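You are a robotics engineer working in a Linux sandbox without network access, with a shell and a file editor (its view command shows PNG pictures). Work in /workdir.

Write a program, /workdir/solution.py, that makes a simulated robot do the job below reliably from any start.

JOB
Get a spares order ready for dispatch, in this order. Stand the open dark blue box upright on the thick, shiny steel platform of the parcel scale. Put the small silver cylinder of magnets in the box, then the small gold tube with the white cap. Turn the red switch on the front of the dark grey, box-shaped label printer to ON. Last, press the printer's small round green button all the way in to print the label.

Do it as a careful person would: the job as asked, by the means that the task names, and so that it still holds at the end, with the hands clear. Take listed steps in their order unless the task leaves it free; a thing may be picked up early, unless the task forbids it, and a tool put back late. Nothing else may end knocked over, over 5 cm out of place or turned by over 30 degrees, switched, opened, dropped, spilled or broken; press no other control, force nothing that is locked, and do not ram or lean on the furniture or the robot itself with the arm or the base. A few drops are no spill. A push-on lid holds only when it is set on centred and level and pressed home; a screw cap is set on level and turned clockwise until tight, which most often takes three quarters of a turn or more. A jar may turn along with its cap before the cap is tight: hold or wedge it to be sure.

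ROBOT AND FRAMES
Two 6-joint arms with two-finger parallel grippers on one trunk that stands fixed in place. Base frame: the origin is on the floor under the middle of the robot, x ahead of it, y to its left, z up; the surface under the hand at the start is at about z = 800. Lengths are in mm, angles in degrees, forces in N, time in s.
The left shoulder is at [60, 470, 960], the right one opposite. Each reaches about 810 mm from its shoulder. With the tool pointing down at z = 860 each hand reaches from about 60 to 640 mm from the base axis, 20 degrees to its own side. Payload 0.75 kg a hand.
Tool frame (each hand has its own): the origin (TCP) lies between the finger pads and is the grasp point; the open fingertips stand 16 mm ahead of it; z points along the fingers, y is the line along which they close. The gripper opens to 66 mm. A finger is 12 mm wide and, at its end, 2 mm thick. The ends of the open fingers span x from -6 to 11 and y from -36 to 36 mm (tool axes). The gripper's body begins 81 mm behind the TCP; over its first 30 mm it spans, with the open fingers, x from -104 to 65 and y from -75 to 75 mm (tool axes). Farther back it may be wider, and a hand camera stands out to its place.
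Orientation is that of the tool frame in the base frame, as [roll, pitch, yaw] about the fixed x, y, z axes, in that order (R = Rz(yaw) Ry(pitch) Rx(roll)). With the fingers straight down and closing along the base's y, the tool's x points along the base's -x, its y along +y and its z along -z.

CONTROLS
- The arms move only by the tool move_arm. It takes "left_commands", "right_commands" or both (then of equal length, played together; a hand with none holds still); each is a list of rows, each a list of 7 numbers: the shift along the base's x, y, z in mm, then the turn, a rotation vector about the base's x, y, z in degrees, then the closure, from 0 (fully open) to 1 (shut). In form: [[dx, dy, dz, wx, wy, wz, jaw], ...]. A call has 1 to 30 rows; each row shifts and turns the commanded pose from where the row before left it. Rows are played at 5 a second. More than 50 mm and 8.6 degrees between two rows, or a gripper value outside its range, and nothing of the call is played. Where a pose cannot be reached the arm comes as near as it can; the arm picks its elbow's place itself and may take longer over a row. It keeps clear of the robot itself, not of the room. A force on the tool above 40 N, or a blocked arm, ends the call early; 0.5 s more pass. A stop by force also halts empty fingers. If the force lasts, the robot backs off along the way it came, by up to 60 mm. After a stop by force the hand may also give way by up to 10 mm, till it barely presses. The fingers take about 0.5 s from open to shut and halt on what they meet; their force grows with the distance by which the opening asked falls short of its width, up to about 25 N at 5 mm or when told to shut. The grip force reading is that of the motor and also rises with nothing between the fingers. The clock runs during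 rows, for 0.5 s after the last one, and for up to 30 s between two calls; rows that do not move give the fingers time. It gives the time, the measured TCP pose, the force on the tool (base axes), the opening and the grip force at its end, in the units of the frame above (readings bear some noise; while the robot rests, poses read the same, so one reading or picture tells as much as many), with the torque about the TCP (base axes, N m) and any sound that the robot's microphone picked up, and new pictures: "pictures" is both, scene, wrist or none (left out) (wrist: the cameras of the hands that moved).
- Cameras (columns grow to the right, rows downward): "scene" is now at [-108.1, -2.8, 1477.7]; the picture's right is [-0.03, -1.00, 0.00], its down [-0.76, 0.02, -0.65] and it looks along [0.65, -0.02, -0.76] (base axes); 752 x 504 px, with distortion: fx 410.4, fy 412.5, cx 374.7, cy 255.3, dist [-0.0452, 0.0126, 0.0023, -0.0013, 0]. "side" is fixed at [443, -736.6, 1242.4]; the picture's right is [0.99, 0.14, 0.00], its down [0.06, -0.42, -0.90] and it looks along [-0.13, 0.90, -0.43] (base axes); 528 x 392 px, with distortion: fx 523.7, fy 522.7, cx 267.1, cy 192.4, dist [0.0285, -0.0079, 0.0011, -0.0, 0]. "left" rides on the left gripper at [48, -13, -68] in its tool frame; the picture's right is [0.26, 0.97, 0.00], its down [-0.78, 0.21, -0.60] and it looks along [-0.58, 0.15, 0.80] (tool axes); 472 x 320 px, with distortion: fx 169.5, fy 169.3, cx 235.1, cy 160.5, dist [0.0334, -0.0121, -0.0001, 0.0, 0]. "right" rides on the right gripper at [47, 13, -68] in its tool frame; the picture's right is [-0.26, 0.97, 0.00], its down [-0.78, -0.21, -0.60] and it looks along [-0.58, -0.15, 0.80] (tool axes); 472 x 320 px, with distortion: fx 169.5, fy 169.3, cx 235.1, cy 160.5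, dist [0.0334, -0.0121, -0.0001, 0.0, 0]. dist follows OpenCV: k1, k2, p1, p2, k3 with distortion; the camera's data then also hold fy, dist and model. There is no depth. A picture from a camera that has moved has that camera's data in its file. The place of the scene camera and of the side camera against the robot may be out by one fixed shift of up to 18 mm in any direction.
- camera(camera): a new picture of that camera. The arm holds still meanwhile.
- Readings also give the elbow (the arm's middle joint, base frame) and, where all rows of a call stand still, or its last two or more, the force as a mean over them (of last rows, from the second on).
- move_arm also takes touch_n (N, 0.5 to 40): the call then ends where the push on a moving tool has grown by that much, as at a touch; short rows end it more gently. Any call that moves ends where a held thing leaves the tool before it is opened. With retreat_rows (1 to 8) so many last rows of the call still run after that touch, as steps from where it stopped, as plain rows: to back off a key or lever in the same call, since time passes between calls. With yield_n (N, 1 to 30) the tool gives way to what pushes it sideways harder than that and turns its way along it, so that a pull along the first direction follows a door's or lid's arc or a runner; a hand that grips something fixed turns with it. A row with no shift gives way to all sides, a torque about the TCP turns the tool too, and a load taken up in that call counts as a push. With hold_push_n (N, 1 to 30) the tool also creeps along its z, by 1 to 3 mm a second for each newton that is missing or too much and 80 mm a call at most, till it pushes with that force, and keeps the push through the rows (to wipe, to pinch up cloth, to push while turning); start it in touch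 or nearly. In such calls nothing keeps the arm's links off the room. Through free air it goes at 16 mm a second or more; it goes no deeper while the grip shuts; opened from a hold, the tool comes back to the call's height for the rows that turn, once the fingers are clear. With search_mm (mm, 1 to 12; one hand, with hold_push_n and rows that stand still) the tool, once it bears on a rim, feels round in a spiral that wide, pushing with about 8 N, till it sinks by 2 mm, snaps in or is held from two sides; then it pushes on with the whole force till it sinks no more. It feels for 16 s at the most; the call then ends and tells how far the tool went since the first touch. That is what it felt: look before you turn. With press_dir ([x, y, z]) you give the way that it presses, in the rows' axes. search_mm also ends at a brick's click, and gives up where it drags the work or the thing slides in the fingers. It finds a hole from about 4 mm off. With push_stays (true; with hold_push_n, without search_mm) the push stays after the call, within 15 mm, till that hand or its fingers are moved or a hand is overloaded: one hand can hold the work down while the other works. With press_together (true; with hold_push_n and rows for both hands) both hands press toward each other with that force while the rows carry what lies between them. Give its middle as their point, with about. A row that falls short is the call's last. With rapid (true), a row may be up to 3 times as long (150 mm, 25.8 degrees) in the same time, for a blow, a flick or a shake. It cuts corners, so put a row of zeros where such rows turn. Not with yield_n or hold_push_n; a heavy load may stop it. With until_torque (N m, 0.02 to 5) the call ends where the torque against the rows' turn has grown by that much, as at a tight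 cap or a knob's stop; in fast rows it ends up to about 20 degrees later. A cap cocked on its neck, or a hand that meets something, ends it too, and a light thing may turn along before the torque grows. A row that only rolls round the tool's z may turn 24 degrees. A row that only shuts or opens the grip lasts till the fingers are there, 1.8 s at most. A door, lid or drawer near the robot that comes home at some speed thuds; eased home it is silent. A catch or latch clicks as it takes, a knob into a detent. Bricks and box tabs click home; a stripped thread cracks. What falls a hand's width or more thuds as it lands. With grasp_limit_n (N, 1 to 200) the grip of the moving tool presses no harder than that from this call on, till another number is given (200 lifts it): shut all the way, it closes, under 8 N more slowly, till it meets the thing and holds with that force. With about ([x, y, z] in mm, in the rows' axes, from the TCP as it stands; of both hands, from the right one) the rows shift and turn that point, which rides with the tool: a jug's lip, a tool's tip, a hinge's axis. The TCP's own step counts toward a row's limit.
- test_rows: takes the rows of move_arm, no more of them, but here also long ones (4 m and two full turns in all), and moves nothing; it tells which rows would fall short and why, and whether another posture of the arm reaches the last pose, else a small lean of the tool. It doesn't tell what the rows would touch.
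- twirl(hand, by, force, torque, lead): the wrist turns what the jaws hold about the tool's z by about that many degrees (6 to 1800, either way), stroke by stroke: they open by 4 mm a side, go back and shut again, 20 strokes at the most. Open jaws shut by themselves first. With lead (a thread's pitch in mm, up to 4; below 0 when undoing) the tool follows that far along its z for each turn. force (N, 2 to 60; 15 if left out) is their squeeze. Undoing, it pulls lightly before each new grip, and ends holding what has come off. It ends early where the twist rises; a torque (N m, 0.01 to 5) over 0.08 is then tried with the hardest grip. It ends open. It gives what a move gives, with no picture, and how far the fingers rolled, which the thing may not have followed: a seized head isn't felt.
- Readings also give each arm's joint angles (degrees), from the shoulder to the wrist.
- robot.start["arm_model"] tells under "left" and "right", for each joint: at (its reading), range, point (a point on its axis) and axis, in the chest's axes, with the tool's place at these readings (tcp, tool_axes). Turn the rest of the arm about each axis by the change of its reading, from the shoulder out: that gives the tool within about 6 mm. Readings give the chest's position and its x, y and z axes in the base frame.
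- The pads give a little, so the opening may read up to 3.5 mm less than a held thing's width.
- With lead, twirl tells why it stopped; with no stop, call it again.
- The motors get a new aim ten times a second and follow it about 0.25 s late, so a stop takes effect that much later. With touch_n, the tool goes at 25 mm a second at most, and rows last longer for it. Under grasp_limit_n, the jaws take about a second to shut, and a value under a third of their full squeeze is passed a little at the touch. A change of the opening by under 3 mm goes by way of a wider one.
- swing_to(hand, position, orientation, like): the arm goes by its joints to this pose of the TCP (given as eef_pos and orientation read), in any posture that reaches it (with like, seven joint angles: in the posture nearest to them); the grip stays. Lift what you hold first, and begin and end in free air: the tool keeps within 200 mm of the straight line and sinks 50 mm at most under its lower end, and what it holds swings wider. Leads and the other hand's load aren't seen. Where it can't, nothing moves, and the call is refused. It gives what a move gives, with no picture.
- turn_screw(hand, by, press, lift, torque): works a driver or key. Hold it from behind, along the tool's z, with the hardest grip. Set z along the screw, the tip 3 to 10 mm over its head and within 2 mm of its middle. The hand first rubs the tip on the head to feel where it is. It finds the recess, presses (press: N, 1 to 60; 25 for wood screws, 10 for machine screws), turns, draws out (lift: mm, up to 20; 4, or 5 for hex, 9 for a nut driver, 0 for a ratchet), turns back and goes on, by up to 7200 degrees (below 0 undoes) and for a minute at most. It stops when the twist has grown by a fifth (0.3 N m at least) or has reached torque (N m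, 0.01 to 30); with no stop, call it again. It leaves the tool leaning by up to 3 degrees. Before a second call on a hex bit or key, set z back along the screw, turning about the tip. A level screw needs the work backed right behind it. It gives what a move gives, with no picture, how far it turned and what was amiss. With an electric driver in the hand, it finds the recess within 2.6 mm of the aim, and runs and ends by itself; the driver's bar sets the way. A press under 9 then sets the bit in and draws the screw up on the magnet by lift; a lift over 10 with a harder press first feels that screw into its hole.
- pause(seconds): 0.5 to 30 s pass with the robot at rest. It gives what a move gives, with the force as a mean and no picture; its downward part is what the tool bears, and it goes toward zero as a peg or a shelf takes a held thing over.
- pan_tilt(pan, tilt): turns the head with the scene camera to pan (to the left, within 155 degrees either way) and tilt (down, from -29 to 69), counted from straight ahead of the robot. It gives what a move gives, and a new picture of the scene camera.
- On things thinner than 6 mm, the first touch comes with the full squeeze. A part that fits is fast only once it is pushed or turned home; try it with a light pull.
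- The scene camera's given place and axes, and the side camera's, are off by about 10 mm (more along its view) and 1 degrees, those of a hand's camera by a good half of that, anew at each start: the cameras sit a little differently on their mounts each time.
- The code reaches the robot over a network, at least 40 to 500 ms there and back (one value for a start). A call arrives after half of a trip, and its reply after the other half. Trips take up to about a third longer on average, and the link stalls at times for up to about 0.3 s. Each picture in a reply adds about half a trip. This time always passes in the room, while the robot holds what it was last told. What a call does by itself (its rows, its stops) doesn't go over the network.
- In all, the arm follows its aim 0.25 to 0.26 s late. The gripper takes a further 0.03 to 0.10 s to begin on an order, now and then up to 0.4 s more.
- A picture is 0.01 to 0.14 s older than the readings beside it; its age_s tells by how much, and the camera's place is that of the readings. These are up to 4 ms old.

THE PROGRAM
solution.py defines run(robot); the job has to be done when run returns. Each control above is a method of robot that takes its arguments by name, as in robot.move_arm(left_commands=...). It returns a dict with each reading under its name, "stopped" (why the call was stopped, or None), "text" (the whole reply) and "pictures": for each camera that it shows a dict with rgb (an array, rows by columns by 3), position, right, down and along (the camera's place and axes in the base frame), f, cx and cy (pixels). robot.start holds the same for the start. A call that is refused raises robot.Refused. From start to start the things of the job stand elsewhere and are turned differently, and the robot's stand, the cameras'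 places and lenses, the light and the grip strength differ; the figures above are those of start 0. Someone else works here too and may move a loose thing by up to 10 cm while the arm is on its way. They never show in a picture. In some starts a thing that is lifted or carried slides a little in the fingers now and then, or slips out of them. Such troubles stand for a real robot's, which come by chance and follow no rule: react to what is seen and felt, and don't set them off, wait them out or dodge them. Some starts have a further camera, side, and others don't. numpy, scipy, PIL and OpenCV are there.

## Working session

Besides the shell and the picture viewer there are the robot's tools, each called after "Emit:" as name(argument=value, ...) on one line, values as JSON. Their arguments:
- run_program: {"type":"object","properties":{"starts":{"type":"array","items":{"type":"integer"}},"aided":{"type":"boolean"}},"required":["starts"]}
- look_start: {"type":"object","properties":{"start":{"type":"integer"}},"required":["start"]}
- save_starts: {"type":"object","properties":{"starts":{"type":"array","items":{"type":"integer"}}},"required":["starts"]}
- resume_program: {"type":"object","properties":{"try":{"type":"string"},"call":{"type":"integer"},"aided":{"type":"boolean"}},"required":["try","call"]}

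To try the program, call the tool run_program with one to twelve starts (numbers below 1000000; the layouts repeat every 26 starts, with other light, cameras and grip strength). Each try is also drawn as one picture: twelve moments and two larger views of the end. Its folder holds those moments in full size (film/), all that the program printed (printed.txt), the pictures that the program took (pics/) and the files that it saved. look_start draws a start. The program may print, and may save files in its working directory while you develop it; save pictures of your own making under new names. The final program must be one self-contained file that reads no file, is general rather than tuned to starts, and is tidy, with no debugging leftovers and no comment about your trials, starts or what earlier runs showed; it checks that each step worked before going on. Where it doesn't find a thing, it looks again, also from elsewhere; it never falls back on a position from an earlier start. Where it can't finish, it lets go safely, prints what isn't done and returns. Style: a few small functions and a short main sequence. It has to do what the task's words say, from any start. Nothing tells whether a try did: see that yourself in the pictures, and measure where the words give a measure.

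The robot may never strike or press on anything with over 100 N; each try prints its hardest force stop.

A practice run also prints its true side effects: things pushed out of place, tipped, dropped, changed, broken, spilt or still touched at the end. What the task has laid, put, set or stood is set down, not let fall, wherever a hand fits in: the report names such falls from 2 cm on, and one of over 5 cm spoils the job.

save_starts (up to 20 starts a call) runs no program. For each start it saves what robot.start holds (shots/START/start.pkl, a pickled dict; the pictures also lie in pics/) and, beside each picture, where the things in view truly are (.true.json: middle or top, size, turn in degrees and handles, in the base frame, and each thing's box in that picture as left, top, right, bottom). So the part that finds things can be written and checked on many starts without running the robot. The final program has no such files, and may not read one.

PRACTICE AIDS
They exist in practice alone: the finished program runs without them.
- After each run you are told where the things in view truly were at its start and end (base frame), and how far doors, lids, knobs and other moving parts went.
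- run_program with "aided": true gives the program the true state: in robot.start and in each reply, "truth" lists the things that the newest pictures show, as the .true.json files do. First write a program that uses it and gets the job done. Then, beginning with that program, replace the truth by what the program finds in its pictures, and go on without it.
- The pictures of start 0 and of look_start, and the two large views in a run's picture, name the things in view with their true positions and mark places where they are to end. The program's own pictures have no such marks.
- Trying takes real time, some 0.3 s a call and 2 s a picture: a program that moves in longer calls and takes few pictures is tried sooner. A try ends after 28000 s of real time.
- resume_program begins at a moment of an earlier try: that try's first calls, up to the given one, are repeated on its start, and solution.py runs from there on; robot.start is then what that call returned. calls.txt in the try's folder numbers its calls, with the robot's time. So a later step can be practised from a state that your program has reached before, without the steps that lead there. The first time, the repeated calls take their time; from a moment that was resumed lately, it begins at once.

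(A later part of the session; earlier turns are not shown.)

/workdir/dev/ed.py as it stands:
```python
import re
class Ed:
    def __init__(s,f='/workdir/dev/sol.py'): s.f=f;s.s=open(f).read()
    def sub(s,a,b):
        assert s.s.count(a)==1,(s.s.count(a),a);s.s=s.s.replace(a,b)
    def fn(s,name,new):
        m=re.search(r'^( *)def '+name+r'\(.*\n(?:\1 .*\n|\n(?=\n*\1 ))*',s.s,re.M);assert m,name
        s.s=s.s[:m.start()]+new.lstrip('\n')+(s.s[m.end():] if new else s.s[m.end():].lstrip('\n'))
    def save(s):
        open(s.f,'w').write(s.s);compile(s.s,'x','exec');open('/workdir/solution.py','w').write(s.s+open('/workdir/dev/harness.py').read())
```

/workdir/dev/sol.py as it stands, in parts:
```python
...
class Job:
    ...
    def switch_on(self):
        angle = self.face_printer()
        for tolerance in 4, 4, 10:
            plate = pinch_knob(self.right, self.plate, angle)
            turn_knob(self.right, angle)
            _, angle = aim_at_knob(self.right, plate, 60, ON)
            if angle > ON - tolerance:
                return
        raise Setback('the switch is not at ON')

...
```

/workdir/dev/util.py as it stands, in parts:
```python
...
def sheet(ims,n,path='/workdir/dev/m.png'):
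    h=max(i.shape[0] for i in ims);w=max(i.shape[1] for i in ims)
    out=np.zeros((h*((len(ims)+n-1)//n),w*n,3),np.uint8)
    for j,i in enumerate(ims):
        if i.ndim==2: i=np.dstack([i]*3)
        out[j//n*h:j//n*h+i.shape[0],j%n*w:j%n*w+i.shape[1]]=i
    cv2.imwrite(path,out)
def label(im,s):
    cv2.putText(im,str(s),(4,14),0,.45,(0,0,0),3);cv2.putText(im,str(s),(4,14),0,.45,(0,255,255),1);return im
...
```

Emit:
run_program(starts=[390,391,395,396,401,402,404,405,408,411,412,413])

```text
start 390: the program ran to its end; ended at 291 s after 233 calls; force stops 0; side effects: none; picture: runs/040_start390/film.png
truly, at the start (base frame, mm): box base middle [410.0, -60.0, 822.0], turned 131.0 degrees; parcel scale platform top [550.0, 250.0, 859.0], turned -90.0 degrees; magnet stack middle [332.0, -179.0, 820.0], turned 172.0 degrees; eyelet refill tube middle [362.0, 86.0, 825.0], turned -142.0 degrees; label printer power switch middle [587.0, -168.0, 875.0], turned to 0.0 degrees (shut 0.0, open 90.0); label printer print button middle [590.0, -290.0, 860.0], slid to -0.0 (shut 0.0, open 5.0); parcel scale pan middle [550.0, 250.0, 854.0], slid to 1.2 (shut -2.0, open 10.0); parcel scale middle [578.0, 250.0, 1000.0], turned -90.0 degrees; label printer lid middle [705.0, -220.0, 918.0], turned to -0.0 degrees (shut 0.0, open 100.0); parcel scale tare button middle [705.0, 150.0, 1159.0], slid to -0.0 (shut 0.0, open 5.0)
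truly, at the end (base frame, mm): box base middle [512.0, 250.0, 883.0], turned 88.0 degrees; parcel scale platform top [550.0, 250.0, 859.0], turned -90.0 degrees; magnet stack middle [514.0, 218.0, 883.0], turned 142.0 degrees; eyelet refill tube middle [514.0, 279.0, 888.0], turned 101.0 degrees; label printer power switch middle [587.0, -168.0, 875.0], turned to 90.0 degrees (shut 0.0, open 90.0); label printer print button middle [590.0, -290.0, 860.0], slid to -0.0 (shut 0.0, open 5.0); parcel scale pan middle [550.0, 250.0, 854.0], slid to 1.4 (shut -2.0, open 10.0); sample carton middle [430.0, 720.0, 875.0], turned -88.0 degrees; parcel scale middle [578.0, 250.0, 1000.0], turned -90.0 degrees; dispatch bench labels drawer middle [441.0, 400.0, 681.0], slid to 0.0 (shut 0.0, open 328.0); parcel scale power switch middle [702.0, 340.0, 1149.0], turned to 0.0 degrees (shut 0.0, open 90.0)
truly, parts that move: label printer power switch turns from 0 (shut) to 90 (open) degrees: 0 at the start, 0 to 90 on the way, 90 at the end; label printer print button slides from 0 (shut) to 5 (open) mm: -0 at the start, -0 to 5 on the way, -0 at the end; parcel scale pan slides from -2 (shut) to 10 (open) mm: 1.2 at the start, 1.2 to 3.5 on the way, 1.4 at the end; label printer lid turns from 0 (shut) to 100 (open) degrees: -0 at the start, -0 to -0 on the way, -0 at the end; parcel scale tare button slides from 0 (shut) to 5 (open) mm: -0 at the start, -0 to -0 on the way, -0 at the end; dispatch bench labels drawer slides from 0 (shut) to 328 (open) mm: 0 at the start, 0 to 0 on the way, 0 at the end; parcel scale power switch turns from 0 (shut) to 90 (open) degrees: 0 at the start, 0 to 0 on the way, 0 at the end; code scanner power switch turns from 0 (shut) to 90 (open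) degrees: 0 at the start, 0 to 0 on the way, 0 at the end
The order is packed, the printer is on and its button was pressed all the way in.

start 391: the program ran to its end; ended at 264 s after 203 calls; force stops 0; side effects: none; picture: runs/040_start391/film.png
truly, at the start (base frame, mm): box base middle [530.0, 31.0, 822.0], turned 27.0 degrees; parcel scale platform top [550.0, 300.0, 859.0], turned -90.0 degrees; magnet stack middle [372.0, 13.0, 820.0], turned 20.0 degrees; eyelet refill tube middle [348.0, 127.0, 825.0], turned 120.0 degrees; label printer power switch middle [587.0, -118.0, 875.0], turned to 0.0 degrees (shut 0.0, open 90.0); label printer print button middle [590.0, -240.0, 860.0], slid to -0.0 (shut 0.0, open 5.0); parcel scale pan middle [550.0, 300.0, 854.0], slid to 1.2 (shut -2.0, open 10.0); parcel scale middle [578.0, 300.0, 1000.0], turned -90.0 degrees; parcel scale tare button middle [705.0, 200.0, 1159.0], slid to -0.0 (shut 0.0, open 5.0); label printer lid middle [705.0, -170.0, 918.0], turned to -0.0 degrees (shut 0.0, open 100.0)
truly, at the end (base frame, mm): box base middle [516.0, 292.0, 883.0], turned 95.0 degrees; parcel scale platform top [550.0, 300.0, 859.0], turned -90.0 degrees; magnet stack middle [520.0, 264.0, 883.0], turned -25.0 degrees; eyelet refill tube middle [520.0, 322.0, 888.0], turned 19.0 degrees; label printer power switch middle [587.0, -118.0, 875.0], turned to 85.5 degrees (shut 0.0, open 90.0); label printer print button middle [590.0, -240.0, 860.0], slid to -0.0 (shut 0.0, open 5.0); parcel scale pan middle [550.0, 300.0, 854.0], slid to 1.4 (shut -2.0, open 10.0); parcel scale middle [578.0, 300.0, 1000.0], turned -90.0 degrees; dispatch bench labels drawer middle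 [441.0, 450.0, 681.0], slid to 0.0 (shut 0.0, open 328.0); parcel scale power switch middle [702.0, 390.0, 1149.0], turned to 0.0 degrees (shut 0.0, open 90.0); sample carton middle [430.0, 770.0, 875.0], turned -88.0 degrees
truly, parts that move: label printer power switch turns from 0 (shut) to 90 (open) degrees: 0 at the start, 0 to 90 on the way, 85.5 at the end; label printer print button slides from 0 (shut) to 5 (open) mm: -0 at the start, -0 to 5 on the way, -0 at the end; parcel scale pan slides from -2 (shut) to 10 (open) mm: 1.2 at the start, 1.2 to 3.4 on the way, 1.4 at the end; parcel scale tare button slides from 0 (shut) to 5 (open) mm: -0 at the start, -0 to -0 on the way, -0 at the end; label printer lid turns from 0 (shut) to 100 (open) degrees: -0 at the start, -0 to -0 on the way, -0 at the end; dispatch bench labels drawer slides from 0 (shut) to 328 (open) mm: 0 at the start, 0 to 0 on the way, 0 at the end; parcel scale power switch turns from 0 (shut) to 90 (open) degrees: 0 at the start, 0 to 0 on the way, 0 at the end; code scanner power switch turns from 0 (shut) to 90 (open) degrees: 0 at the start, 0 to 0 on the way, 0 at the end
The order is packed, the printer is on and its button was pressed all the way in.

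start 395: the program ran to its end; ended at 340 s after 282 calls; force stops 0; side effects: none; picture: runs/040_start395/film.png
truly, at the start (base frame, mm): box base middle [484.0, -105.0, 822.0], turned -37.0 degrees; parcel scale platform top [550.0, 200.0, 859.0], turned -90.0 degrees; magnet stack middle [307.0, -342.0, 820.0], turned -40.0 degrees; eyelet refill tube middle [348.0, 22.0, 825.0], turned 3.0 degrees; label printer power switch middle [587.0, -218.0, 875.0], turned to 0.0 degrees (shut 0.0, open 90.0); label printer print button middle [590.0, -340.0, 860.0], slid to -0.0 (shut 0.0, open 5.0); sample carton middle [430.0, 670.0, 875.0], turned -88.0 degrees; sample carton middle [750.0, 670.0, 875.0], turned -92.0 degrees; label printer lid middle [705.0, -270.0, 918.0], turned to -0.0 degrees (shut 0.0, open 100.0); dispatch bench labels drawer middle [441.0, 350.0, 681.0], slid to 0.0 (shut 0.0, open 328.0)
truly, at the end (base frame, mm): box base middle [511.0, 225.0, 883.0], turned 92.0 degrees; parcel scale platform top [550.0, 200.0, 859.0], turned -90.0 degrees; magnet stack middle [509.0, 192.0, 883.0], turned -132.0 degrees; eyelet refill tube middle [511.0, 256.0, 888.0], turned -104.0 degrees; label printer power switch middle [587.0, -218.0, 875.0], turned to 90.0 degrees (shut 0.0, open 90.0); label printer print button middle [590.0, -340.0, 860.0], slid to -0.0 (shut 0.0, open 5.0); sample carton middle [430.0, 670.0, 875.0], turned -88.0 degrees; parcel scale pan middle [550.0, 200.0, 854.0], slid to 1.4 (shut -2.0, open 10.0); dispatch bench labels drawer middle [441.0, 350.0, 681.0], slid to 0.0 (shut 0.0, open 328.0); parcel scale middle [578.0, 200.0, 1000.0], turned -90.0 degrees; parcel scale power switch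 middle [702.0, 290.0, 1149.0], turned to 0.0 degrees (shut 0.0, open 90.0)
truly, parts that move: label printer power switch turns from 0 (shut) to 90 (open) degrees: 0 at the start, 0 to 90 on the way, 90 at the end; label printer print button slides from 0 (shut) to 5 (open) mm: -0 at the start, -0 to 5 on the way, -0 at the end; label printer lid turns from 0 (shut) to 100 (open) degrees: -0 at the start, -0 to -0 on the way, -0 at the end; dispatch bench labels drawer slides from 0 (shut) to 328 (open) mm: 0 at the start, 0 to 0 on the way, 0 at the end; parcel scale pan slides from -2 (shut) to 10 (open) mm: 1.2 at the start, 1.2 to 3.5 on the way, 1.4 at the end; parcel scale power switch turns from 0 (shut) to 90 (open) degrees: 0 at the start, 0 to 0 on the way, 0 at the end; parcel scale tare button slides from 0 (shut) to 5 (open) mm: -0 at the start, -0 to -0 on the way, -0 at the end; code scanner power switch turns from 0 (shut) to 90 (open) degrees: 0 at the start, 0 to 0 on the way, 0 at the end
The order is packed, the printer is on and its button was pressed all the way in.

start 396: the program ran to its end; ended at 290 s after 237 calls; force stops 0; side effects: none; picture: runs/040_start396/film.png
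truly, at the start (base frame, mm): box base middle [375.0, -63.0, 822.0], turned -1.0 degrees; parcel scale platform top [500.0, 250.0, 859.0], turned -90.0 degrees; magnet stack middle [238.0, -201.0, 820.0], turned -171.0 degrees; eyelet refill tube middle [315.0, 41.0, 825.0], turned -172.0 degrees; label printer power switch middle [537.0, -168.0, 875.0], turned to 0.0 degrees (shut 0.0, open 90.0); label printer print button middle [540.0, -290.0, 860.0], slid to -0.0 (shut 0.0, open 5.0); parcel scale pan middle [500.0, 250.0, 854.0], slid to 1.2 (shut -2.0, open 10.0); parcel scale middle [528.0, 250.0, 1000.0], turned -90.0 degrees; parcel scale tare button middle [655.0, 150.0, 1159.0], slid to -0.0 (shut 0.0, open 5.0); label printer lid middle [655.0, -220.0, 918.0], turned to -0.0 degrees (shut 0.0, open 100.0); parcel scale power switch middle [652.0, 340.0, 1149.0], turned to 0.0 degrees (shut 0.0, open 90.0)
truly, at the end (base frame, mm): box base middle [466.0, 238.0, 883.0], turned 99.0 degrees; parcel scale platform top [500.0, 250.0, 859.0], turned -90.0 degrees; magnet stack middle [470.0, 210.0, 883.0], turned 81.0 degrees; eyelet refill tube middle [467.0, 266.0, 888.0], turned -155.0 degrees; label printer power switch middle [537.0, -168.0, 875.0], turned to 90.0 degrees (shut 0.0, open 90.0); label printer print button middle [540.0, -290.0, 860.0], slid to -0.0 (shut 0.0, open 5.0); parcel scale pan middle [500.0, 250.0, 854.0], slid to 1.4 (shut -2.0, open 10.0); parcel scale middle [528.0, 250.0, 1000.0], turned -90.0 degrees; sample carton middle [380.0, 720.0, 875.0], turned -88.0 degrees; parcel scale power switch middle [652.0, 340.0, 1149.0], turned to 0.0 degrees (shut 0.0, open 90.0); dispatch bench labels drawer middle [391.0,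 400.0, 681.0], slid to 0.0 (shut 0.0, open 328.0); label printer lid middle [655.0, -220.0, 918.0], turned to -0.0 degrees (shut 0.0, open 100.0)
truly, parts that move: label printer power switch turns from 0 (shut) to 90 (open) degrees: 0 at the start, 0 to 90 on the way, 90 at the end; label printer print button slides from 0 (shut) to 5 (open) mm: -0 at the start, -0 to 5 on the way, -0 at the end; parcel scale pan slides from -2 (shut) to 10 (open) mm: 1.2 at the start, 1.2 to 3.5 on the way, 1.4 at the end; parcel scale tare button slides from 0 (shut) to 5 (open) mm: -0 at the start, -0 to -0 on the way, -0 at the end; label printer lid turns from 0 (shut) to 100 (open) degrees: -0 at the start, -0 to -0 on the way, -0 at the end; parcel scale power switch turns from 0 (shut) to 90 (open) degrees: 0 at the start, 0 to 0 on the way, 0 at the end; dispatch bench labels drawer slides from 0 (shut) to 328 (open) mm: 0 at the start, 0 to 0 on the way, 0 at the end; code scanner power switch turns from 0 (shut) to 90 (open) degrees: 0 at the start, 0 to 0 on the way, 0 at the end
The order is packed, the printer is on and its button was pressed all the way in.

start 401: the program ran to its end; ended at 278 s after 234 calls; force stops 0; side effects: none; picture: runs/040_start401/film.png
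truly, at the start (base frame, mm): box base middle [394.0, -117.0, 822.0], turned 90.0 degrees; parcel scale platform top [500.0, 200.0, 859.0], turned -90.0 degrees; magnet stack middle [308.0, -117.0, 820.0], turned 64.0 degrees; eyelet refill tube middle [254.0, 40.0, 825.0], turned 60.0 degrees; label printer power switch middle [537.0, -218.0, 875.0], turned to 0.0 degrees (shut 0.0, open 90.0); label printer print button middle [540.0, -340.0, 860.0], slid to -0.0 (shut 0.0, open 5.0); parcel scale pan middle [500.0, 200.0, 854.0], slid to 1.2 (shut -2.0, open 10.0); parcel scale middle [528.0, 200.0, 1000.0], turned -90.0 degrees; parcel scale tare button middle [655.0, 100.0, 1159.0], slid to -0.0 (shut 0.0, open 5.0); label printer lid middle [655.0, -270.0, 918.0], turned to -0.0 degrees (shut 0.0, open 100.0)
truly, at the end (base frame, mm): box base middle [472.0, 193.0, 883.0], turned 96.0 degrees; parcel scale platform top [500.0, 200.0, 859.0], turned -90.0 degrees; magnet stack middle [476.0, 167.0, 883.0], turned 62.0 degrees; eyelet refill tube middle [475.0, 219.0, 888.0], turned 32.0 degrees; label printer power switch middle [537.0, -218.0, 875.0], turned to 90.0 degrees (shut 0.0, open 90.0); label printer print button middle [540.0, -340.0, 860.0], slid to -0.0 (shut 0.0, open 5.0); sample carton middle [380.0, 670.0, 875.0], turned -88.0 degrees; parcel scale pan middle [500.0, 200.0, 854.0], slid to 1.4 (shut -2.0, open 10.0); parcel scale middle [528.0, 200.0, 1000.0], turned -90.0 degrees; parcel scale power switch middle [652.0, 290.0, 1149.0], turned to 0.0 degrees (shut 0.0, open 90.0); dispatch bench labels drawer middle [391.0, 350.0, 681.0], slid to 0.0 (shut 0.0, open 328.0); label printer lid middle [655.0, -270.0, 918.0], turned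 to -0.0 degrees (shut 0.0, open 100.0)
truly, parts that move: label printer power switch turns from 0 (shut) to 90 (open) degrees: 0 at the start, 0 to 90 on the way, 90 at the end; label printer print button slides from 0 (shut) to 5 (open) mm: -0 at the start, -0 to 5 on the way, -0 at the end; parcel scale pan slides from -2 (shut) to 10 (open) mm: 1.2 at the start, 1.2 to 3 on the way, 1.4 at the end; parcel scale tare button slides from 0 (shut) to 5 (open) mm: -0 at the start, -0 to -0 on the way, -0 at the end; label printer lid turns from 0 (shut) to 100 (open) degrees: -0 at the start, -0 to -0 on the way, -0 at the end; parcel scale power switch turns from 0 (shut) to 90 (open) degrees: 0 at the start, 0 to 0 on the way, 0 at the end; dispatch bench labels drawer slides from 0 (shut) to 328 (open) mm: 0 at the start, 0 to 0 on the way, 0 at the end; code scanner power switch turns from 0 (shut) to 90 (open) degrees: 0 at the start, 0 to 0 on the way, 0 at the end
The order is packed, the printer is on and its button was pressed all the way in.

start 402: the program ran to its end; ended at 362 s after 249 calls; force stops 0; side effects: none; picture: runs/040_start402/film.png
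truly, at the start (base frame, mm): box base middle [473.0, -59.0, 822.0], turned -12.0 degrees; parcel scale platform top [600.0, 250.0, 859.0], turned -90.0 degrees; magnet stack middle [456.0, -248.0, 820.0], turned -49.0 degrees; eyelet refill tube middle [348.0, 106.0, 825.0], turned 61.0 degrees; label printer power switch middle [637.0, -168.0, 875.0], turned to 0.0 degrees (shut 0.0, open 90.0); label printer print button middle [640.0, -290.0, 860.0], slid to -0.0 (shut 0.0, open 5.0); parcel scale pan middle [600.0, 250.0, 854.0], slid to 1.2 (shut -2.0, open 10.0); parcel scale middle [628.0, 250.0, 1000.0], turned -90.0 degrees; parcel scale tare button middle [755.0, 150.0, 1159.0], slid to -0.0 (shut 0.0, open 5.0)
truly, at the end (base frame, mm): box base middle [551.0, 302.0, 883.0], turned -90.0 degrees; parcel scale platform top [600.0, 250.0, 859.0], turned -90.0 degrees; magnet stack middle [554.0, 266.0, 883.0], turned -34.0 degrees; eyelet refill tube middle [552.0, 330.0, 888.0], turned 16.0 degrees; label printer power switch middle [637.0, -168.0, 875.0], turned to 89.5 degrees (shut 0.0, open 90.0); label printer print button middle [640.0, -290.0, 860.0], slid to -0.0 (shut 0.0, open 5.0); sample carton middle [480.0, 720.0, 875.0], turned -88.0 degrees; parcel scale pan middle [600.0, 250.0, 854.0], slid to 1.4 (shut -2.0, open 10.0); dispatch bench labels drawer middle [491.0, 400.0, 681.0], slid to 0.0 (shut 0.0, open 328.0); parcel scale middle [628.0, 250.0, 1000.0], turned -90.0 degrees
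truly, parts that move: label printer power switch turns from 0 (shut) to 90 (open) degrees: 0 at the start, 0 to 90 on the way, 89.5 at the end; label printer print button slides from 0 (shut) to 5 (open) mm: -0 at the start, -0 to 5 on the way, -0 at the end; parcel scale pan slides from -2 (shut) to 10 (open) mm: 1.2 at the start, 1.2 to 3.5 on the way, 1.4 at the end; parcel scale tare button slides from 0 (shut) to 5 (open) mm: -0 at the start, -0 to -0 on the way, -0 at the end; dispatch bench labels drawer slides from 0 (shut) to 328 (open) mm: 0 at the start, 0 to 0 on the way, 0 at the end; label printer lid turns from 0 (shut) to 100 (open) degrees: -0 at the start, -0 to -0 on the way, -0 at the end; parcel scale power switch turns from 0 (shut) to 90 (open) degrees: 0 at the start, 0 to 0 on the way, 0 at the end; code scanner power switch turns from 0 (shut) to 90 (open) degrees: 0 at the start, 0 to 0 on the way, 0 at the end
The order is packed, the printer is on and its button was pressed all the way in.

start 404: the program ran to its end; ended at 297 s after 235 calls; force stops 0; side effects: none; picture: runs/040_start404/film.png
truly, at the start (base frame, mm): box base middle [366.0, -74.0, 822.0], turned 83.0 degrees; parcel scale platform top [500.0, 200.0, 859.0], turned -90.0 degrees; magnet stack middle [256.0, -146.0, 820.0], turned 10.0 degrees; eyelet refill tube middle [297.0, 44.0, 825.0], turned 159.0 degrees; label printer power switch middle [537.0, -218.0, 875.0], turned to 0.0 degrees (shut 0.0, open 90.0); label printer print button middle [540.0, -340.0, 860.0], slid to -0.0 (shut 0.0, open 5.0); parcel scale pan middle [500.0, 200.0, 854.0], slid to 1.2 (shut -2.0, open 10.0); parcel scale middle [528.0, 200.0, 1000.0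], turned -90.0 degrees; label printer lid middle [655.0, -270.0, 918.0], turned to -0.0 degrees (shut 0.0, open 100.0); parcel scale tare button middle [655.0, 100.0, 1159.0], slid to -0.0 (shut 0.0, open 5.0)
truly, at the end (base frame, mm): box base middle [468.0, 203.0, 883.0], turned 92.0 degrees; parcel scale platform top [500.0, 200.0, 859.0], turned -90.0 degrees; magnet stack middle [470.0, 172.0, 883.0], turned 12.0 degrees; eyelet refill tube middle [468.0, 236.0, 888.0], turned 69.0 degrees; label printer power switch middle [537.0, -218.0, 875.0], turned to 89.9 degrees (shut 0.0, open 90.0); label printer print button middle [540.0, -340.0, 860.0], slid to -0.0 (shut 0.0, open 5.0); sample carton middle [380.0, 670.0, 875.0], turned -88.0 degrees; parcel scale pan middle [500.0, 200.0, 854.0], slid to 1.4 (shut -2.0, open 10.0); parcel scale middle [528.0, 200.0, 1000.0], turned -90.0 degrees; dispatch bench labels drawer middle [391.0, 350.0, 681.0], slid to 0.0 (shut 0.0, open 328.0); parcel scale power switch middle [652.0, 290.0, 1149.0], turned to 0.0 degrees (shut 0.0, open 90.0); label printer lid middle [655.0, -270.0, 918.0], turned to -0.0 degrees (shut 0.0, open 100.0)
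truly, parts that move: label printer power switch turns from 0 (shut) to 90 (open) degrees: 0 at the start, 0 to 90 on the way, 89.9 at the end; label printer print button slides from 0 (shut) to 5 (open) mm: -0 at the start, -0 to 5 on the way, -0 at the end; parcel scale pan slides from -2 (shut) to 10 (open) mm: 1.2 at the start, 1.2 to 3.2 on the way, 1.4 at the end; label printer lid turns from 0 (shut) to 100 (open) degrees: -0 at the start, -0 to -0 on the way, -0 at the end; parcel scale tare button slides from 0 (shut) to 5 (open) mm: -0 at the start, -0 to -0 on the way, -0 at the end; parcel scale power switch turns from 0 (shut) to 90 (open) degrees: 0 at the start, 0 to 0 on the way, 0 at the end; dispatch bench labels drawer slides from 0 (shut) to 328 (open) mm: 0 at the start, 0 to 0 on the way, 0 at the end; code scanner power switch turns from 0 (shut) to 90 (open) degrees: 0 at the start, 0 to 0 on the way, 0 at the end
The order is packed, the printer is on and its button was pressed all the way in.

start 405: the program ran to its end; ended at 326 s after 264 calls; force stops 0; side effects: none; picture: runs/040_start405/film.png
truly, at the start (base frame, mm): box base middle [442.0, -117.0, 822.0], turned 28.0 degrees; parcel scale platform top [500.0, 200.0, 859.0], turned -90.0 degrees; magnet stack middle [245.0, -152.0, 820.0], turned 148.0 degrees; eyelet refill tube middle [304.0, 109.0, 825.0], turned -2.0 degrees; label printer power switch middle [537.0, -218.0, 875.0], turned to 0.0 degrees (shut 0.0, open 90.0); label printer print button middle [540.0, -340.0, 860.0], slid to -0.0 (shut 0.0, open 5.0); parcel scale pan middle [500.0, 200.0, 854.0], slid to 1.2 (shut -2.0, open 10.0); parcel scale middle [528.0, 200.0, 1000.0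], turned -90.0 degrees; label printer lid middle [655.0, -270.0, 918.0], turned to -0.0 degrees (shut 0.0, open 100.0); parcel scale tare button middle [655.0, 100.0, 1159.0], slid to -0.0 (shut 0.0, open 5.0)
truly, at the end (base frame, mm): box base middle [467.0, 201.0, 883.0], turned 92.0 degrees; parcel scale platform top [500.0, 200.0, 859.0], turned -90.0 degrees; magnet stack middle [469.0, 168.0, 883.0], turned 123.0 degrees; eyelet refill tube middle [469.0, 229.0, 888.0], turned -93.0 degrees; label printer power switch middle [537.0, -218.0, 875.0], turned to 90.0 degrees (shut 0.0, open 90.0); label printer print button middle [540.0, -340.0, 860.0], slid to -0.0 (shut 0.0, open 5.0); sample carton middle [380.0, 670.0, 875.0], turned -88.0 degrees; parcel scale pan middle [500.0, 200.0, 854.0], slid to 1.4 (shut -2.0, open 10.0); parcel scale middle [528.0, 200.0, 1000.0], turned -90.0 degrees; dispatch bench labels drawer middle [391.0, 350.0, 681.0], slid to 0.0 (shut 0.0, open 328.0); parcel scale power switch middle [652.0, 290.0, 1149.0], turned to 0.0 degrees (shut 0.0, open 90.0); label printer lid middle [655.0, -270.0, 918.0], turned to -0.0 degrees (shut 0.0, open 100.0)
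truly, parts that move: label printer power switch turns from 0 (shut) to 90 (open) degrees: 0 at the start, 0 to 90 on the way, 90 at the end; label printer print button slides from 0 (shut) to 5 (open) mm: -0 at the start, -0 to 5 on the way, -0 at the end; parcel scale pan slides from -2 (shut) to 10 (open) mm: 1.2 at the start, 1.2 to 3.2 on the way, 1.4 at the end; label printer lid turns from 0 (shut) to 100 (open) degrees: -0 at the start, -0 to -0 on the way, -0 at the end; parcel scale tare button slides from 0 (shut) to 5 (open) mm: -0 at the start, -0 to -0 on the way, -0 at the end; parcel scale power switch turns from 0 (shut) to 90 (open) degrees: 0 at the start, 0 to 0 on the way, 0 at the end; dispatch bench labels drawer slides from 0 (shut) to 328 (open) mm: 0 at the start, 0 to 0 on the way, 0 at the end; code scanner power switch turns from 0 (shut) to 90 (open) degrees: 0 at the start, 0 to 0 on the way, 0 at the end
The order is packed, the printer is on and its button was pressed all the way in.

start 408: the program ran to its end; ended at 382 s after 280 calls; force stops 0; side effects: none; picture: runs/040_start408/film.png
truly, at the start (base frame, mm): box base middle [352.0, -143.0, 822.0], turned 167.0 degrees; parcel scale platform top [550.0, 250.0, 859.0], turned -90.0 degrees; magnet stack middle [440.0, -257.0, 820.0], turned -106.0 degrees; eyelet refill tube middle [305.0, 20.0, 825.0], turned 67.0 degrees; label printer power switch middle [587.0, -168.0, 875.0], turned to 0.0 degrees (shut 0.0, open 90.0); label printer print button middle [590.0, -290.0, 860.0], slid to -0.0 (shut 0.0, open 5.0); label printer lid middle [705.0, -220.0, 918.0], turned to -0.0 degrees (shut 0.0, open 100.0); parcel scale pan middle [550.0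, 250.0, 854.0], slid to 1.2 (shut -2.0, open 10.0); parcel scale middle [578.0, 250.0, 1000.0], turned -90.0 degrees; parcel scale tare button middle [705.0, 150.0, 1159.0], slid to -0.0 (shut 0.0, open 5.0)
truly, at the end (base frame, mm): box base middle [520.0, 274.0, 883.0], turned 91.0 degrees; parcel scale platform top [550.0, 250.0, 859.0], turned -90.0 degrees; magnet stack middle [524.0, 246.0, 883.0], turned 148.0 degrees; eyelet refill tube middle [522.0, 303.0, 888.0], turned 39.0 degrees; label printer power switch middle [587.0, -168.0, 875.0], turned to 85.9 degrees (shut 0.0, open 90.0); label printer print button middle [590.0, -290.0, 860.0], slid to -0.0 (shut 0.0, open 5.0); parcel scale pan middle [550.0, 250.0, 854.0], slid to 1.4 (shut -2.0, open 10.0); sample carton middle [430.0, 720.0, 875.0], turned -88.0 degrees; parcel scale middle [577.0, 250.0, 1000.0], turned -90.0 degrees; dispatch bench labels drawer middle [441.0, 400.0, 681.0], slid to 0.0 (shut 0.0, open 328.0); parcel scale power switch middle [702.0, 340.0, 1149.0], turned to 0.0 degrees (shut 0.0, open 90.0)
truly, parts that move: label printer power switch turns from 0 (shut) to 90 (open) degrees: 0 at the start, 0 to 90 on the way, 85.9 at the end; label printer print button slides from 0 (shut) to 5 (open) mm: -0 at the start, -0 to 5 on the way, -0 at the end; label printer lid turns from 0 (shut) to 100 (open) degrees: -0 at the start, -0 to -0 on the way, -0 at the end; parcel scale pan slides from -2 (shut) to 10 (open) mm: 1.2 at the start, 1.2 to 3.5 on the way, 1.4 at the end; parcel scale tare button slides from 0 (shut) to 5 (open) mm: -0 at the start, -0 to -0 on the way, -0 at the end; dispatch bench labels drawer slides from 0 (shut) to 328 (open) mm: 0 at the start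, 0 to 0 on the way, 0 at the end; parcel scale power switch turns from 0 (shut) to 90 (open) degrees: 0 at the start, 0 to 0 on the way, 0 at the end; code scanner power switch turns from 0 (shut) to 90 (open) degrees: 0 at the start, 0 to 0 on the way, 0 at the end
The order is packed, the printer is on and its button was pressed all the way in.

start 411: the program ran to its end; ended at 392 s after 292 calls; force stops 0; side effects: none; picture: runs/040_start411/film.png
truly, at the start (base frame, mm): box base middle [504.0, -48.0, 822.0], turned 116.0 degrees; parcel scale platform top [550.0, 250.0, 859.0], turned -90.0 degrees; magnet stack middle [386.0, -130.0, 820.0], turned 171.0 degrees; eyelet refill tube middle [297.0, 116.0, 825.0], turned 47.0 degrees; label printer power switch middle [587.0, -168.0, 875.0], turned to 0.0 degrees (shut 0.0, open 90.0); label printer print button middle [590.0, -290.0, 860.0], slid to -0.0 (shut 0.0, open 5.0); parcel scale pan middle [550.0, 250.0, 854.0], slid to 1.2 (shut -2.0, open 10.0); parcel scale middle [578.0, 250.0, 1000.0], turned -90.0 degrees; label printer lid middle [705.0, -220.0, 918.0], turned to -0.0 degrees (shut 0.0, open 100.0); parcel scale tare button middle [705.0, 150.0, 1159.0], slid to -0.0 (shut 0.0, open 5.0)
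truly, at the end (base frame, mm): box base middle [516.0, 251.0, 883.0], turned 86.0 degrees; parcel scale platform top [550.0, 250.0, 859.0], turned -90.0 degrees; magnet stack middle [514.0, 214.0, 883.0], turned 137.0 degrees; eyelet refill tube middle [518.0, 276.0, 888.0], turned 2.0 degrees; label printer power switch middle [587.0, -168.0, 875.0], turned to 89.9 degrees (shut 0.0, open 90.0); label printer print button middle [590.0, -290.0, 860.0], slid to -0.0 (shut 0.0, open 5.0); sample carton middle [430.0, 720.0, 875.0], turned -88.0 degrees; parcel scale pan middle [550.0, 250.0, 854.0], slid to 1.4 (shut -2.0, open 10.0); parcel scale middle [578.0, 250.0, 1000.0], turned -90.0 degrees; dispatch bench labels drawer middle [441.0, 400.0, 681.0], slid to 0.0 (shut 0.0, open 328.0); parcel scale power switch middle [702.0, 340.0, 1149.0], turned to 0.0 degrees (shut 0.0, open 90.0)
truly, parts that move: label printer power switch turns from 0 (shut) to 90 (open) degrees: 0 at the start, 0 to 90 on the way, 89.9 at the end; label printer print button slides from 0 (shut) to 5 (open) mm: -0 at the start, -0 to 5 on the way, -0 at the end; parcel scale pan slides from -2 (shut) to 10 (open) mm: 1.2 at the start, 1.2 to 3.3 on the way, 1.4 at the end; label printer lid turns from 0 (shut) to 100 (open) degrees: -0 at the start, -0 to -0 on the way, -0 at the end; parcel scale tare button slides from 0 (shut) to 5 (open) mm: -0 at the start, -0 to -0 on the way, -0 at the end; dispatch bench labels drawer slides from 0 (shut) to 328 (open) mm: 0 at the start, 0 to 0 on the way, 0 at the end; parcel scale power switch turns from 0 (shut) to 90 (open) degrees: 0 at the start, 0 to 0 on the way, 0 at the end; code scanner power switch turns from 0 (shut) to 90 (open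) degrees: 0 at the start, 0 to 0 on the way, 0 at the end
The order is packed, the printer is on and its button was pressed all the way in.

start 412: the program ran to its end; ended at 379 s after 281 calls; force stops 0; side effects: none; picture: runs/040_start412/film.png
truly, at the start (base frame, mm): box base middle [451.0, -71.0, 822.0], turned 155.0 degrees; parcel scale platform top [550.0, 200.0, 859.0], turned -90.0 degrees; magnet stack middle [489.0, -173.0, 820.0], turned -118.0 degrees; eyelet refill tube middle [320.0, 51.0, 825.0], turned -8.0 degrees; label printer power switch middle [587.0, -218.0, 875.0], turned to 0.0 degrees (shut 0.0, open 90.0); label printer print button middle [590.0, -340.0, 860.0], slid to -0.0 (shut 0.0, open 5.0); parcel scale pan middle [550.0, 200.0, 854.0], slid to 1.2 (shut -2.0, open 10.0); parcel scale middle [578.0, 200.0, 1000.0], turned -90.0 degrees; parcel scale tare button middle [705.0, 100.0, 1159.0], slid to -0.0 (shut 0.0, open 5.0); label printer lid middle [705.0, -270.0, 918.0], turned to -0.0 degrees (shut 0.0, open 100.0); parcel scale power switch middle [702.0, 290.0, 1149.0], turned to 0.0 degrees (shut 0.0, open 90.0)
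truly, at the end (base frame, mm): box base middle [509.0, 235.0, 883.0], turned 88.0 degrees; parcel scale platform top [550.0, 200.0, 859.0], turned -90.0 degrees; magnet stack middle [512.0, 207.0, 883.0], turned -56.0 degrees; eyelet refill tube middle [512.0, 263.0, 888.0], turned -74.0 degrees; label printer power switch middle [587.0, -218.0, 875.0], turned to 86.5 degrees (shut 0.0, open 90.0); label printer print button middle [590.0, -340.0, 860.0], slid to -0.0 (shut 0.0, open 5.0); sample carton middle [430.0, 670.0, 875.0], turned -88.0 degrees; parcel scale pan middle [550.0, 200.0, 854.0], slid to 1.4 (shut -2.0, open 10.0); parcel scale middle [578.0, 200.0, 1000.0], turned -90.0 degrees; dispatch bench labels drawer middle [441.0, 350.0, 681.0], slid to 0.0 (shut 0.0, open 328.0); parcel scale power switch middle [702.0, 290.0, 1149.0], turned to 0.0 degrees (shut 0.0, open 90.0)
truly, parts that move: label printer power switch turns from 0 (shut) to 90 (open) degrees: 0 at the start, 0 to 90 on the way, 86.5 at the end; label printer print button slides from 0 (shut) to 5 (open) mm: -0 at the start, -0 to 5 on the way, -0 at the end; parcel scale pan slides from -2 (shut) to 10 (open) mm: 1.2 at the start, 1.2 to 3 on the way, 1.4 at the end; parcel scale tare button slides from 0 (shut) to 5 (open) mm: -0 at the start, -0 to -0 on the way, -0 at the end; label printer lid turns from 0 (shut) to 100 (open) degrees: -0 at the start, -0 to -0 on the way, -0 at the end; parcel scale power switch turns from 0 (shut) to 90 (open) degrees: 0 at the start, 0 to 0 on the way, 0 at the end; dispatch bench labels drawer slides from 0 (shut) to 328 (open) mm: 0 at the start, 0 to 0 on the way, 0 at the end; code scanner power switch turns from 0 (shut) to 90 (open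) degrees: 0 at the start, 0 to 0 on the way, 0 at the end
The order is packed, the printer is on and its button was pressed all the way in.

start 413: the program ran to its end; ended at 347 s after 281 calls; force stops 0; side effects: none; picture: runs/040_start413/film.png
truly, at the start (base frame, mm): box base middle [373.0, -74.0, 822.0], turned -20.0 degrees; parcel scale platform top [550.0, 200.0, 859.0], turned -90.0 degrees; magnet stack middle [370.0, -240.0, 820.0], turned -132.0 degrees; eyelet refill tube middle [357.0, 78.0, 825.0], turned 157.0 degrees; label printer power switch middle [587.0, -218.0, 875.0], turned to 0.0 degrees (shut 0.0, open 90.0); label printer print button middle [590.0, -340.0, 860.0], slid to -0.0 (shut 0.0, open 5.0); parcel scale pan middle [550.0, 200.0, 854.0], slid to 1.2 (shut -2.0, open 10.0); parcel scale middle [578.0, 200.0, 1000.0], turned -90.0 degrees; parcel scale tare button middle [705.0, 100.0, 1159.0], slid to -0.0 (shut 0.0, open 5.0); label printer lid middle [705.0, -270.0, 918.0], turned to -0.0 degrees (shut 0.0, open 100.0)
truly, at the end (base frame, mm): box base middle [515.0, 235.0, 883.0], turned -91.0 degrees; parcel scale platform top [550.0, 200.0, 859.0], turned -90.0 degrees; magnet stack middle [516.0, 204.0, 883.0], turned -134.0 degrees; eyelet refill tube middle [516.0, 264.0, 888.0], turned 69.0 degrees; label printer power switch middle [587.0, -218.0, 875.0], turned to 90.0 degrees (shut 0.0, open 90.0); label printer print button middle [590.0, -340.0, 860.0], slid to -0.0 (shut 0.0, open 5.0); sample carton middle [430.0, 670.0, 875.0], turned -88.0 degrees; parcel scale pan middle [550.0, 200.0, 854.0], slid to 1.4 (shut -2.0, open 10.0); dispatch bench labels drawer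 middle [441.0, 350.0, 681.0], slid to 0.0 (shut 0.0, open 328.0); parcel scale middle [578.0, 200.0, 1000.0], turned -90.0 degrees; parcel scale power switch middle [702.0, 290.0, 1149.0], turned to 0.0 degrees (shut 0.0, open 90.0)
truly, parts that move: label printer power switch turns from 0 (shut) to 90 (open) degrees: 0 at the start, 0 to 90 on the way, 90 at the end; label printer print button slides from 0 (shut) to 5 (open) mm: -0 at the start, -0 to 5 on the way, -0 at the end; parcel scale pan slides from -2 (shut) to 10 (open) mm: 1.2 at the start, 1.2 to 3.3 on the way, 1.4 at the end; parcel scale tare button slides from 0 (shut) to 5 (open) mm: -0 at the start, -0 to -0 on the way, -0 at the end; label printer lid turns from 0 (shut) to 100 (open) degrees: -0 at the start, -0 to -0 on the way, -0 at the end; dispatch bench labels drawer slides from 0 (shut) to 328 (open) mm: 0 at the start, 0 to 0 on the way, 0 at the end; parcel scale power switch turns from 0 (shut) to 90 (open) degrees: 0 at the start, 0 to 0 on the way, 0 at the end; code scanner power switch turns from 0 (shut) to 90 (open) degrees: 0 at the start, 0 to 0 on the way, 0 at the end
Setback: the box moved
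The order is packed, the printer is on and its button was pressed all the way in.
```

```bash
cd /workdir/dev; python - <<'E'
from util import *
ims=[]
for s in 390,391,408,412:
    fs=sorted(glob.glob(f'../runs/040_start{s}/pics/*right.png'))
    im=cv2.imread(fs[-4])[10:210,130:370]
    ims.append(label(cv2.resize(im[::-1,::-1],None,fx=1.5,fy=1.5),s))
sheet(ims,4)
E
```

```text
(no output)
```

View /workdir/dev/m.png

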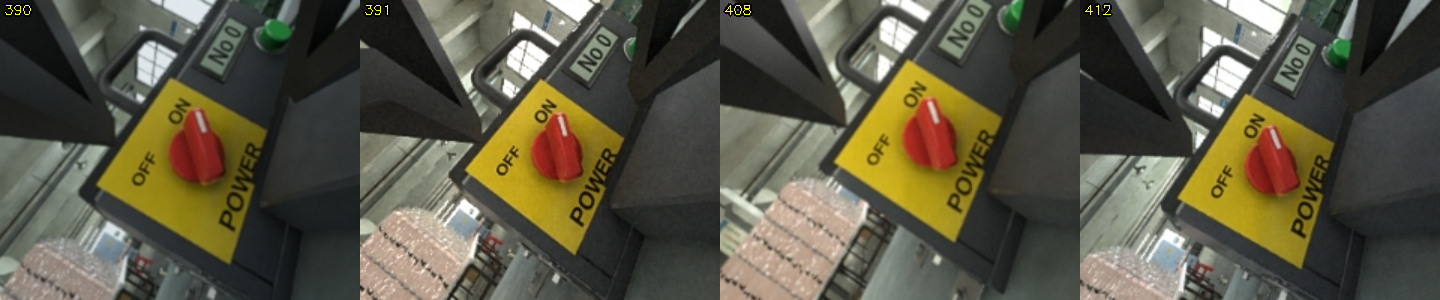

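```bash
cd /workdir/dev; python - <<'E'
from ed import *
e=Ed()
e.sub("for tolerance in 4, 4, 10:","for tolerance in 2, 3, 4, 10:")
e.save()
E
cp sol.py ../solution.py; cp sol.py sol_041.py
```

```text
(no output)
```

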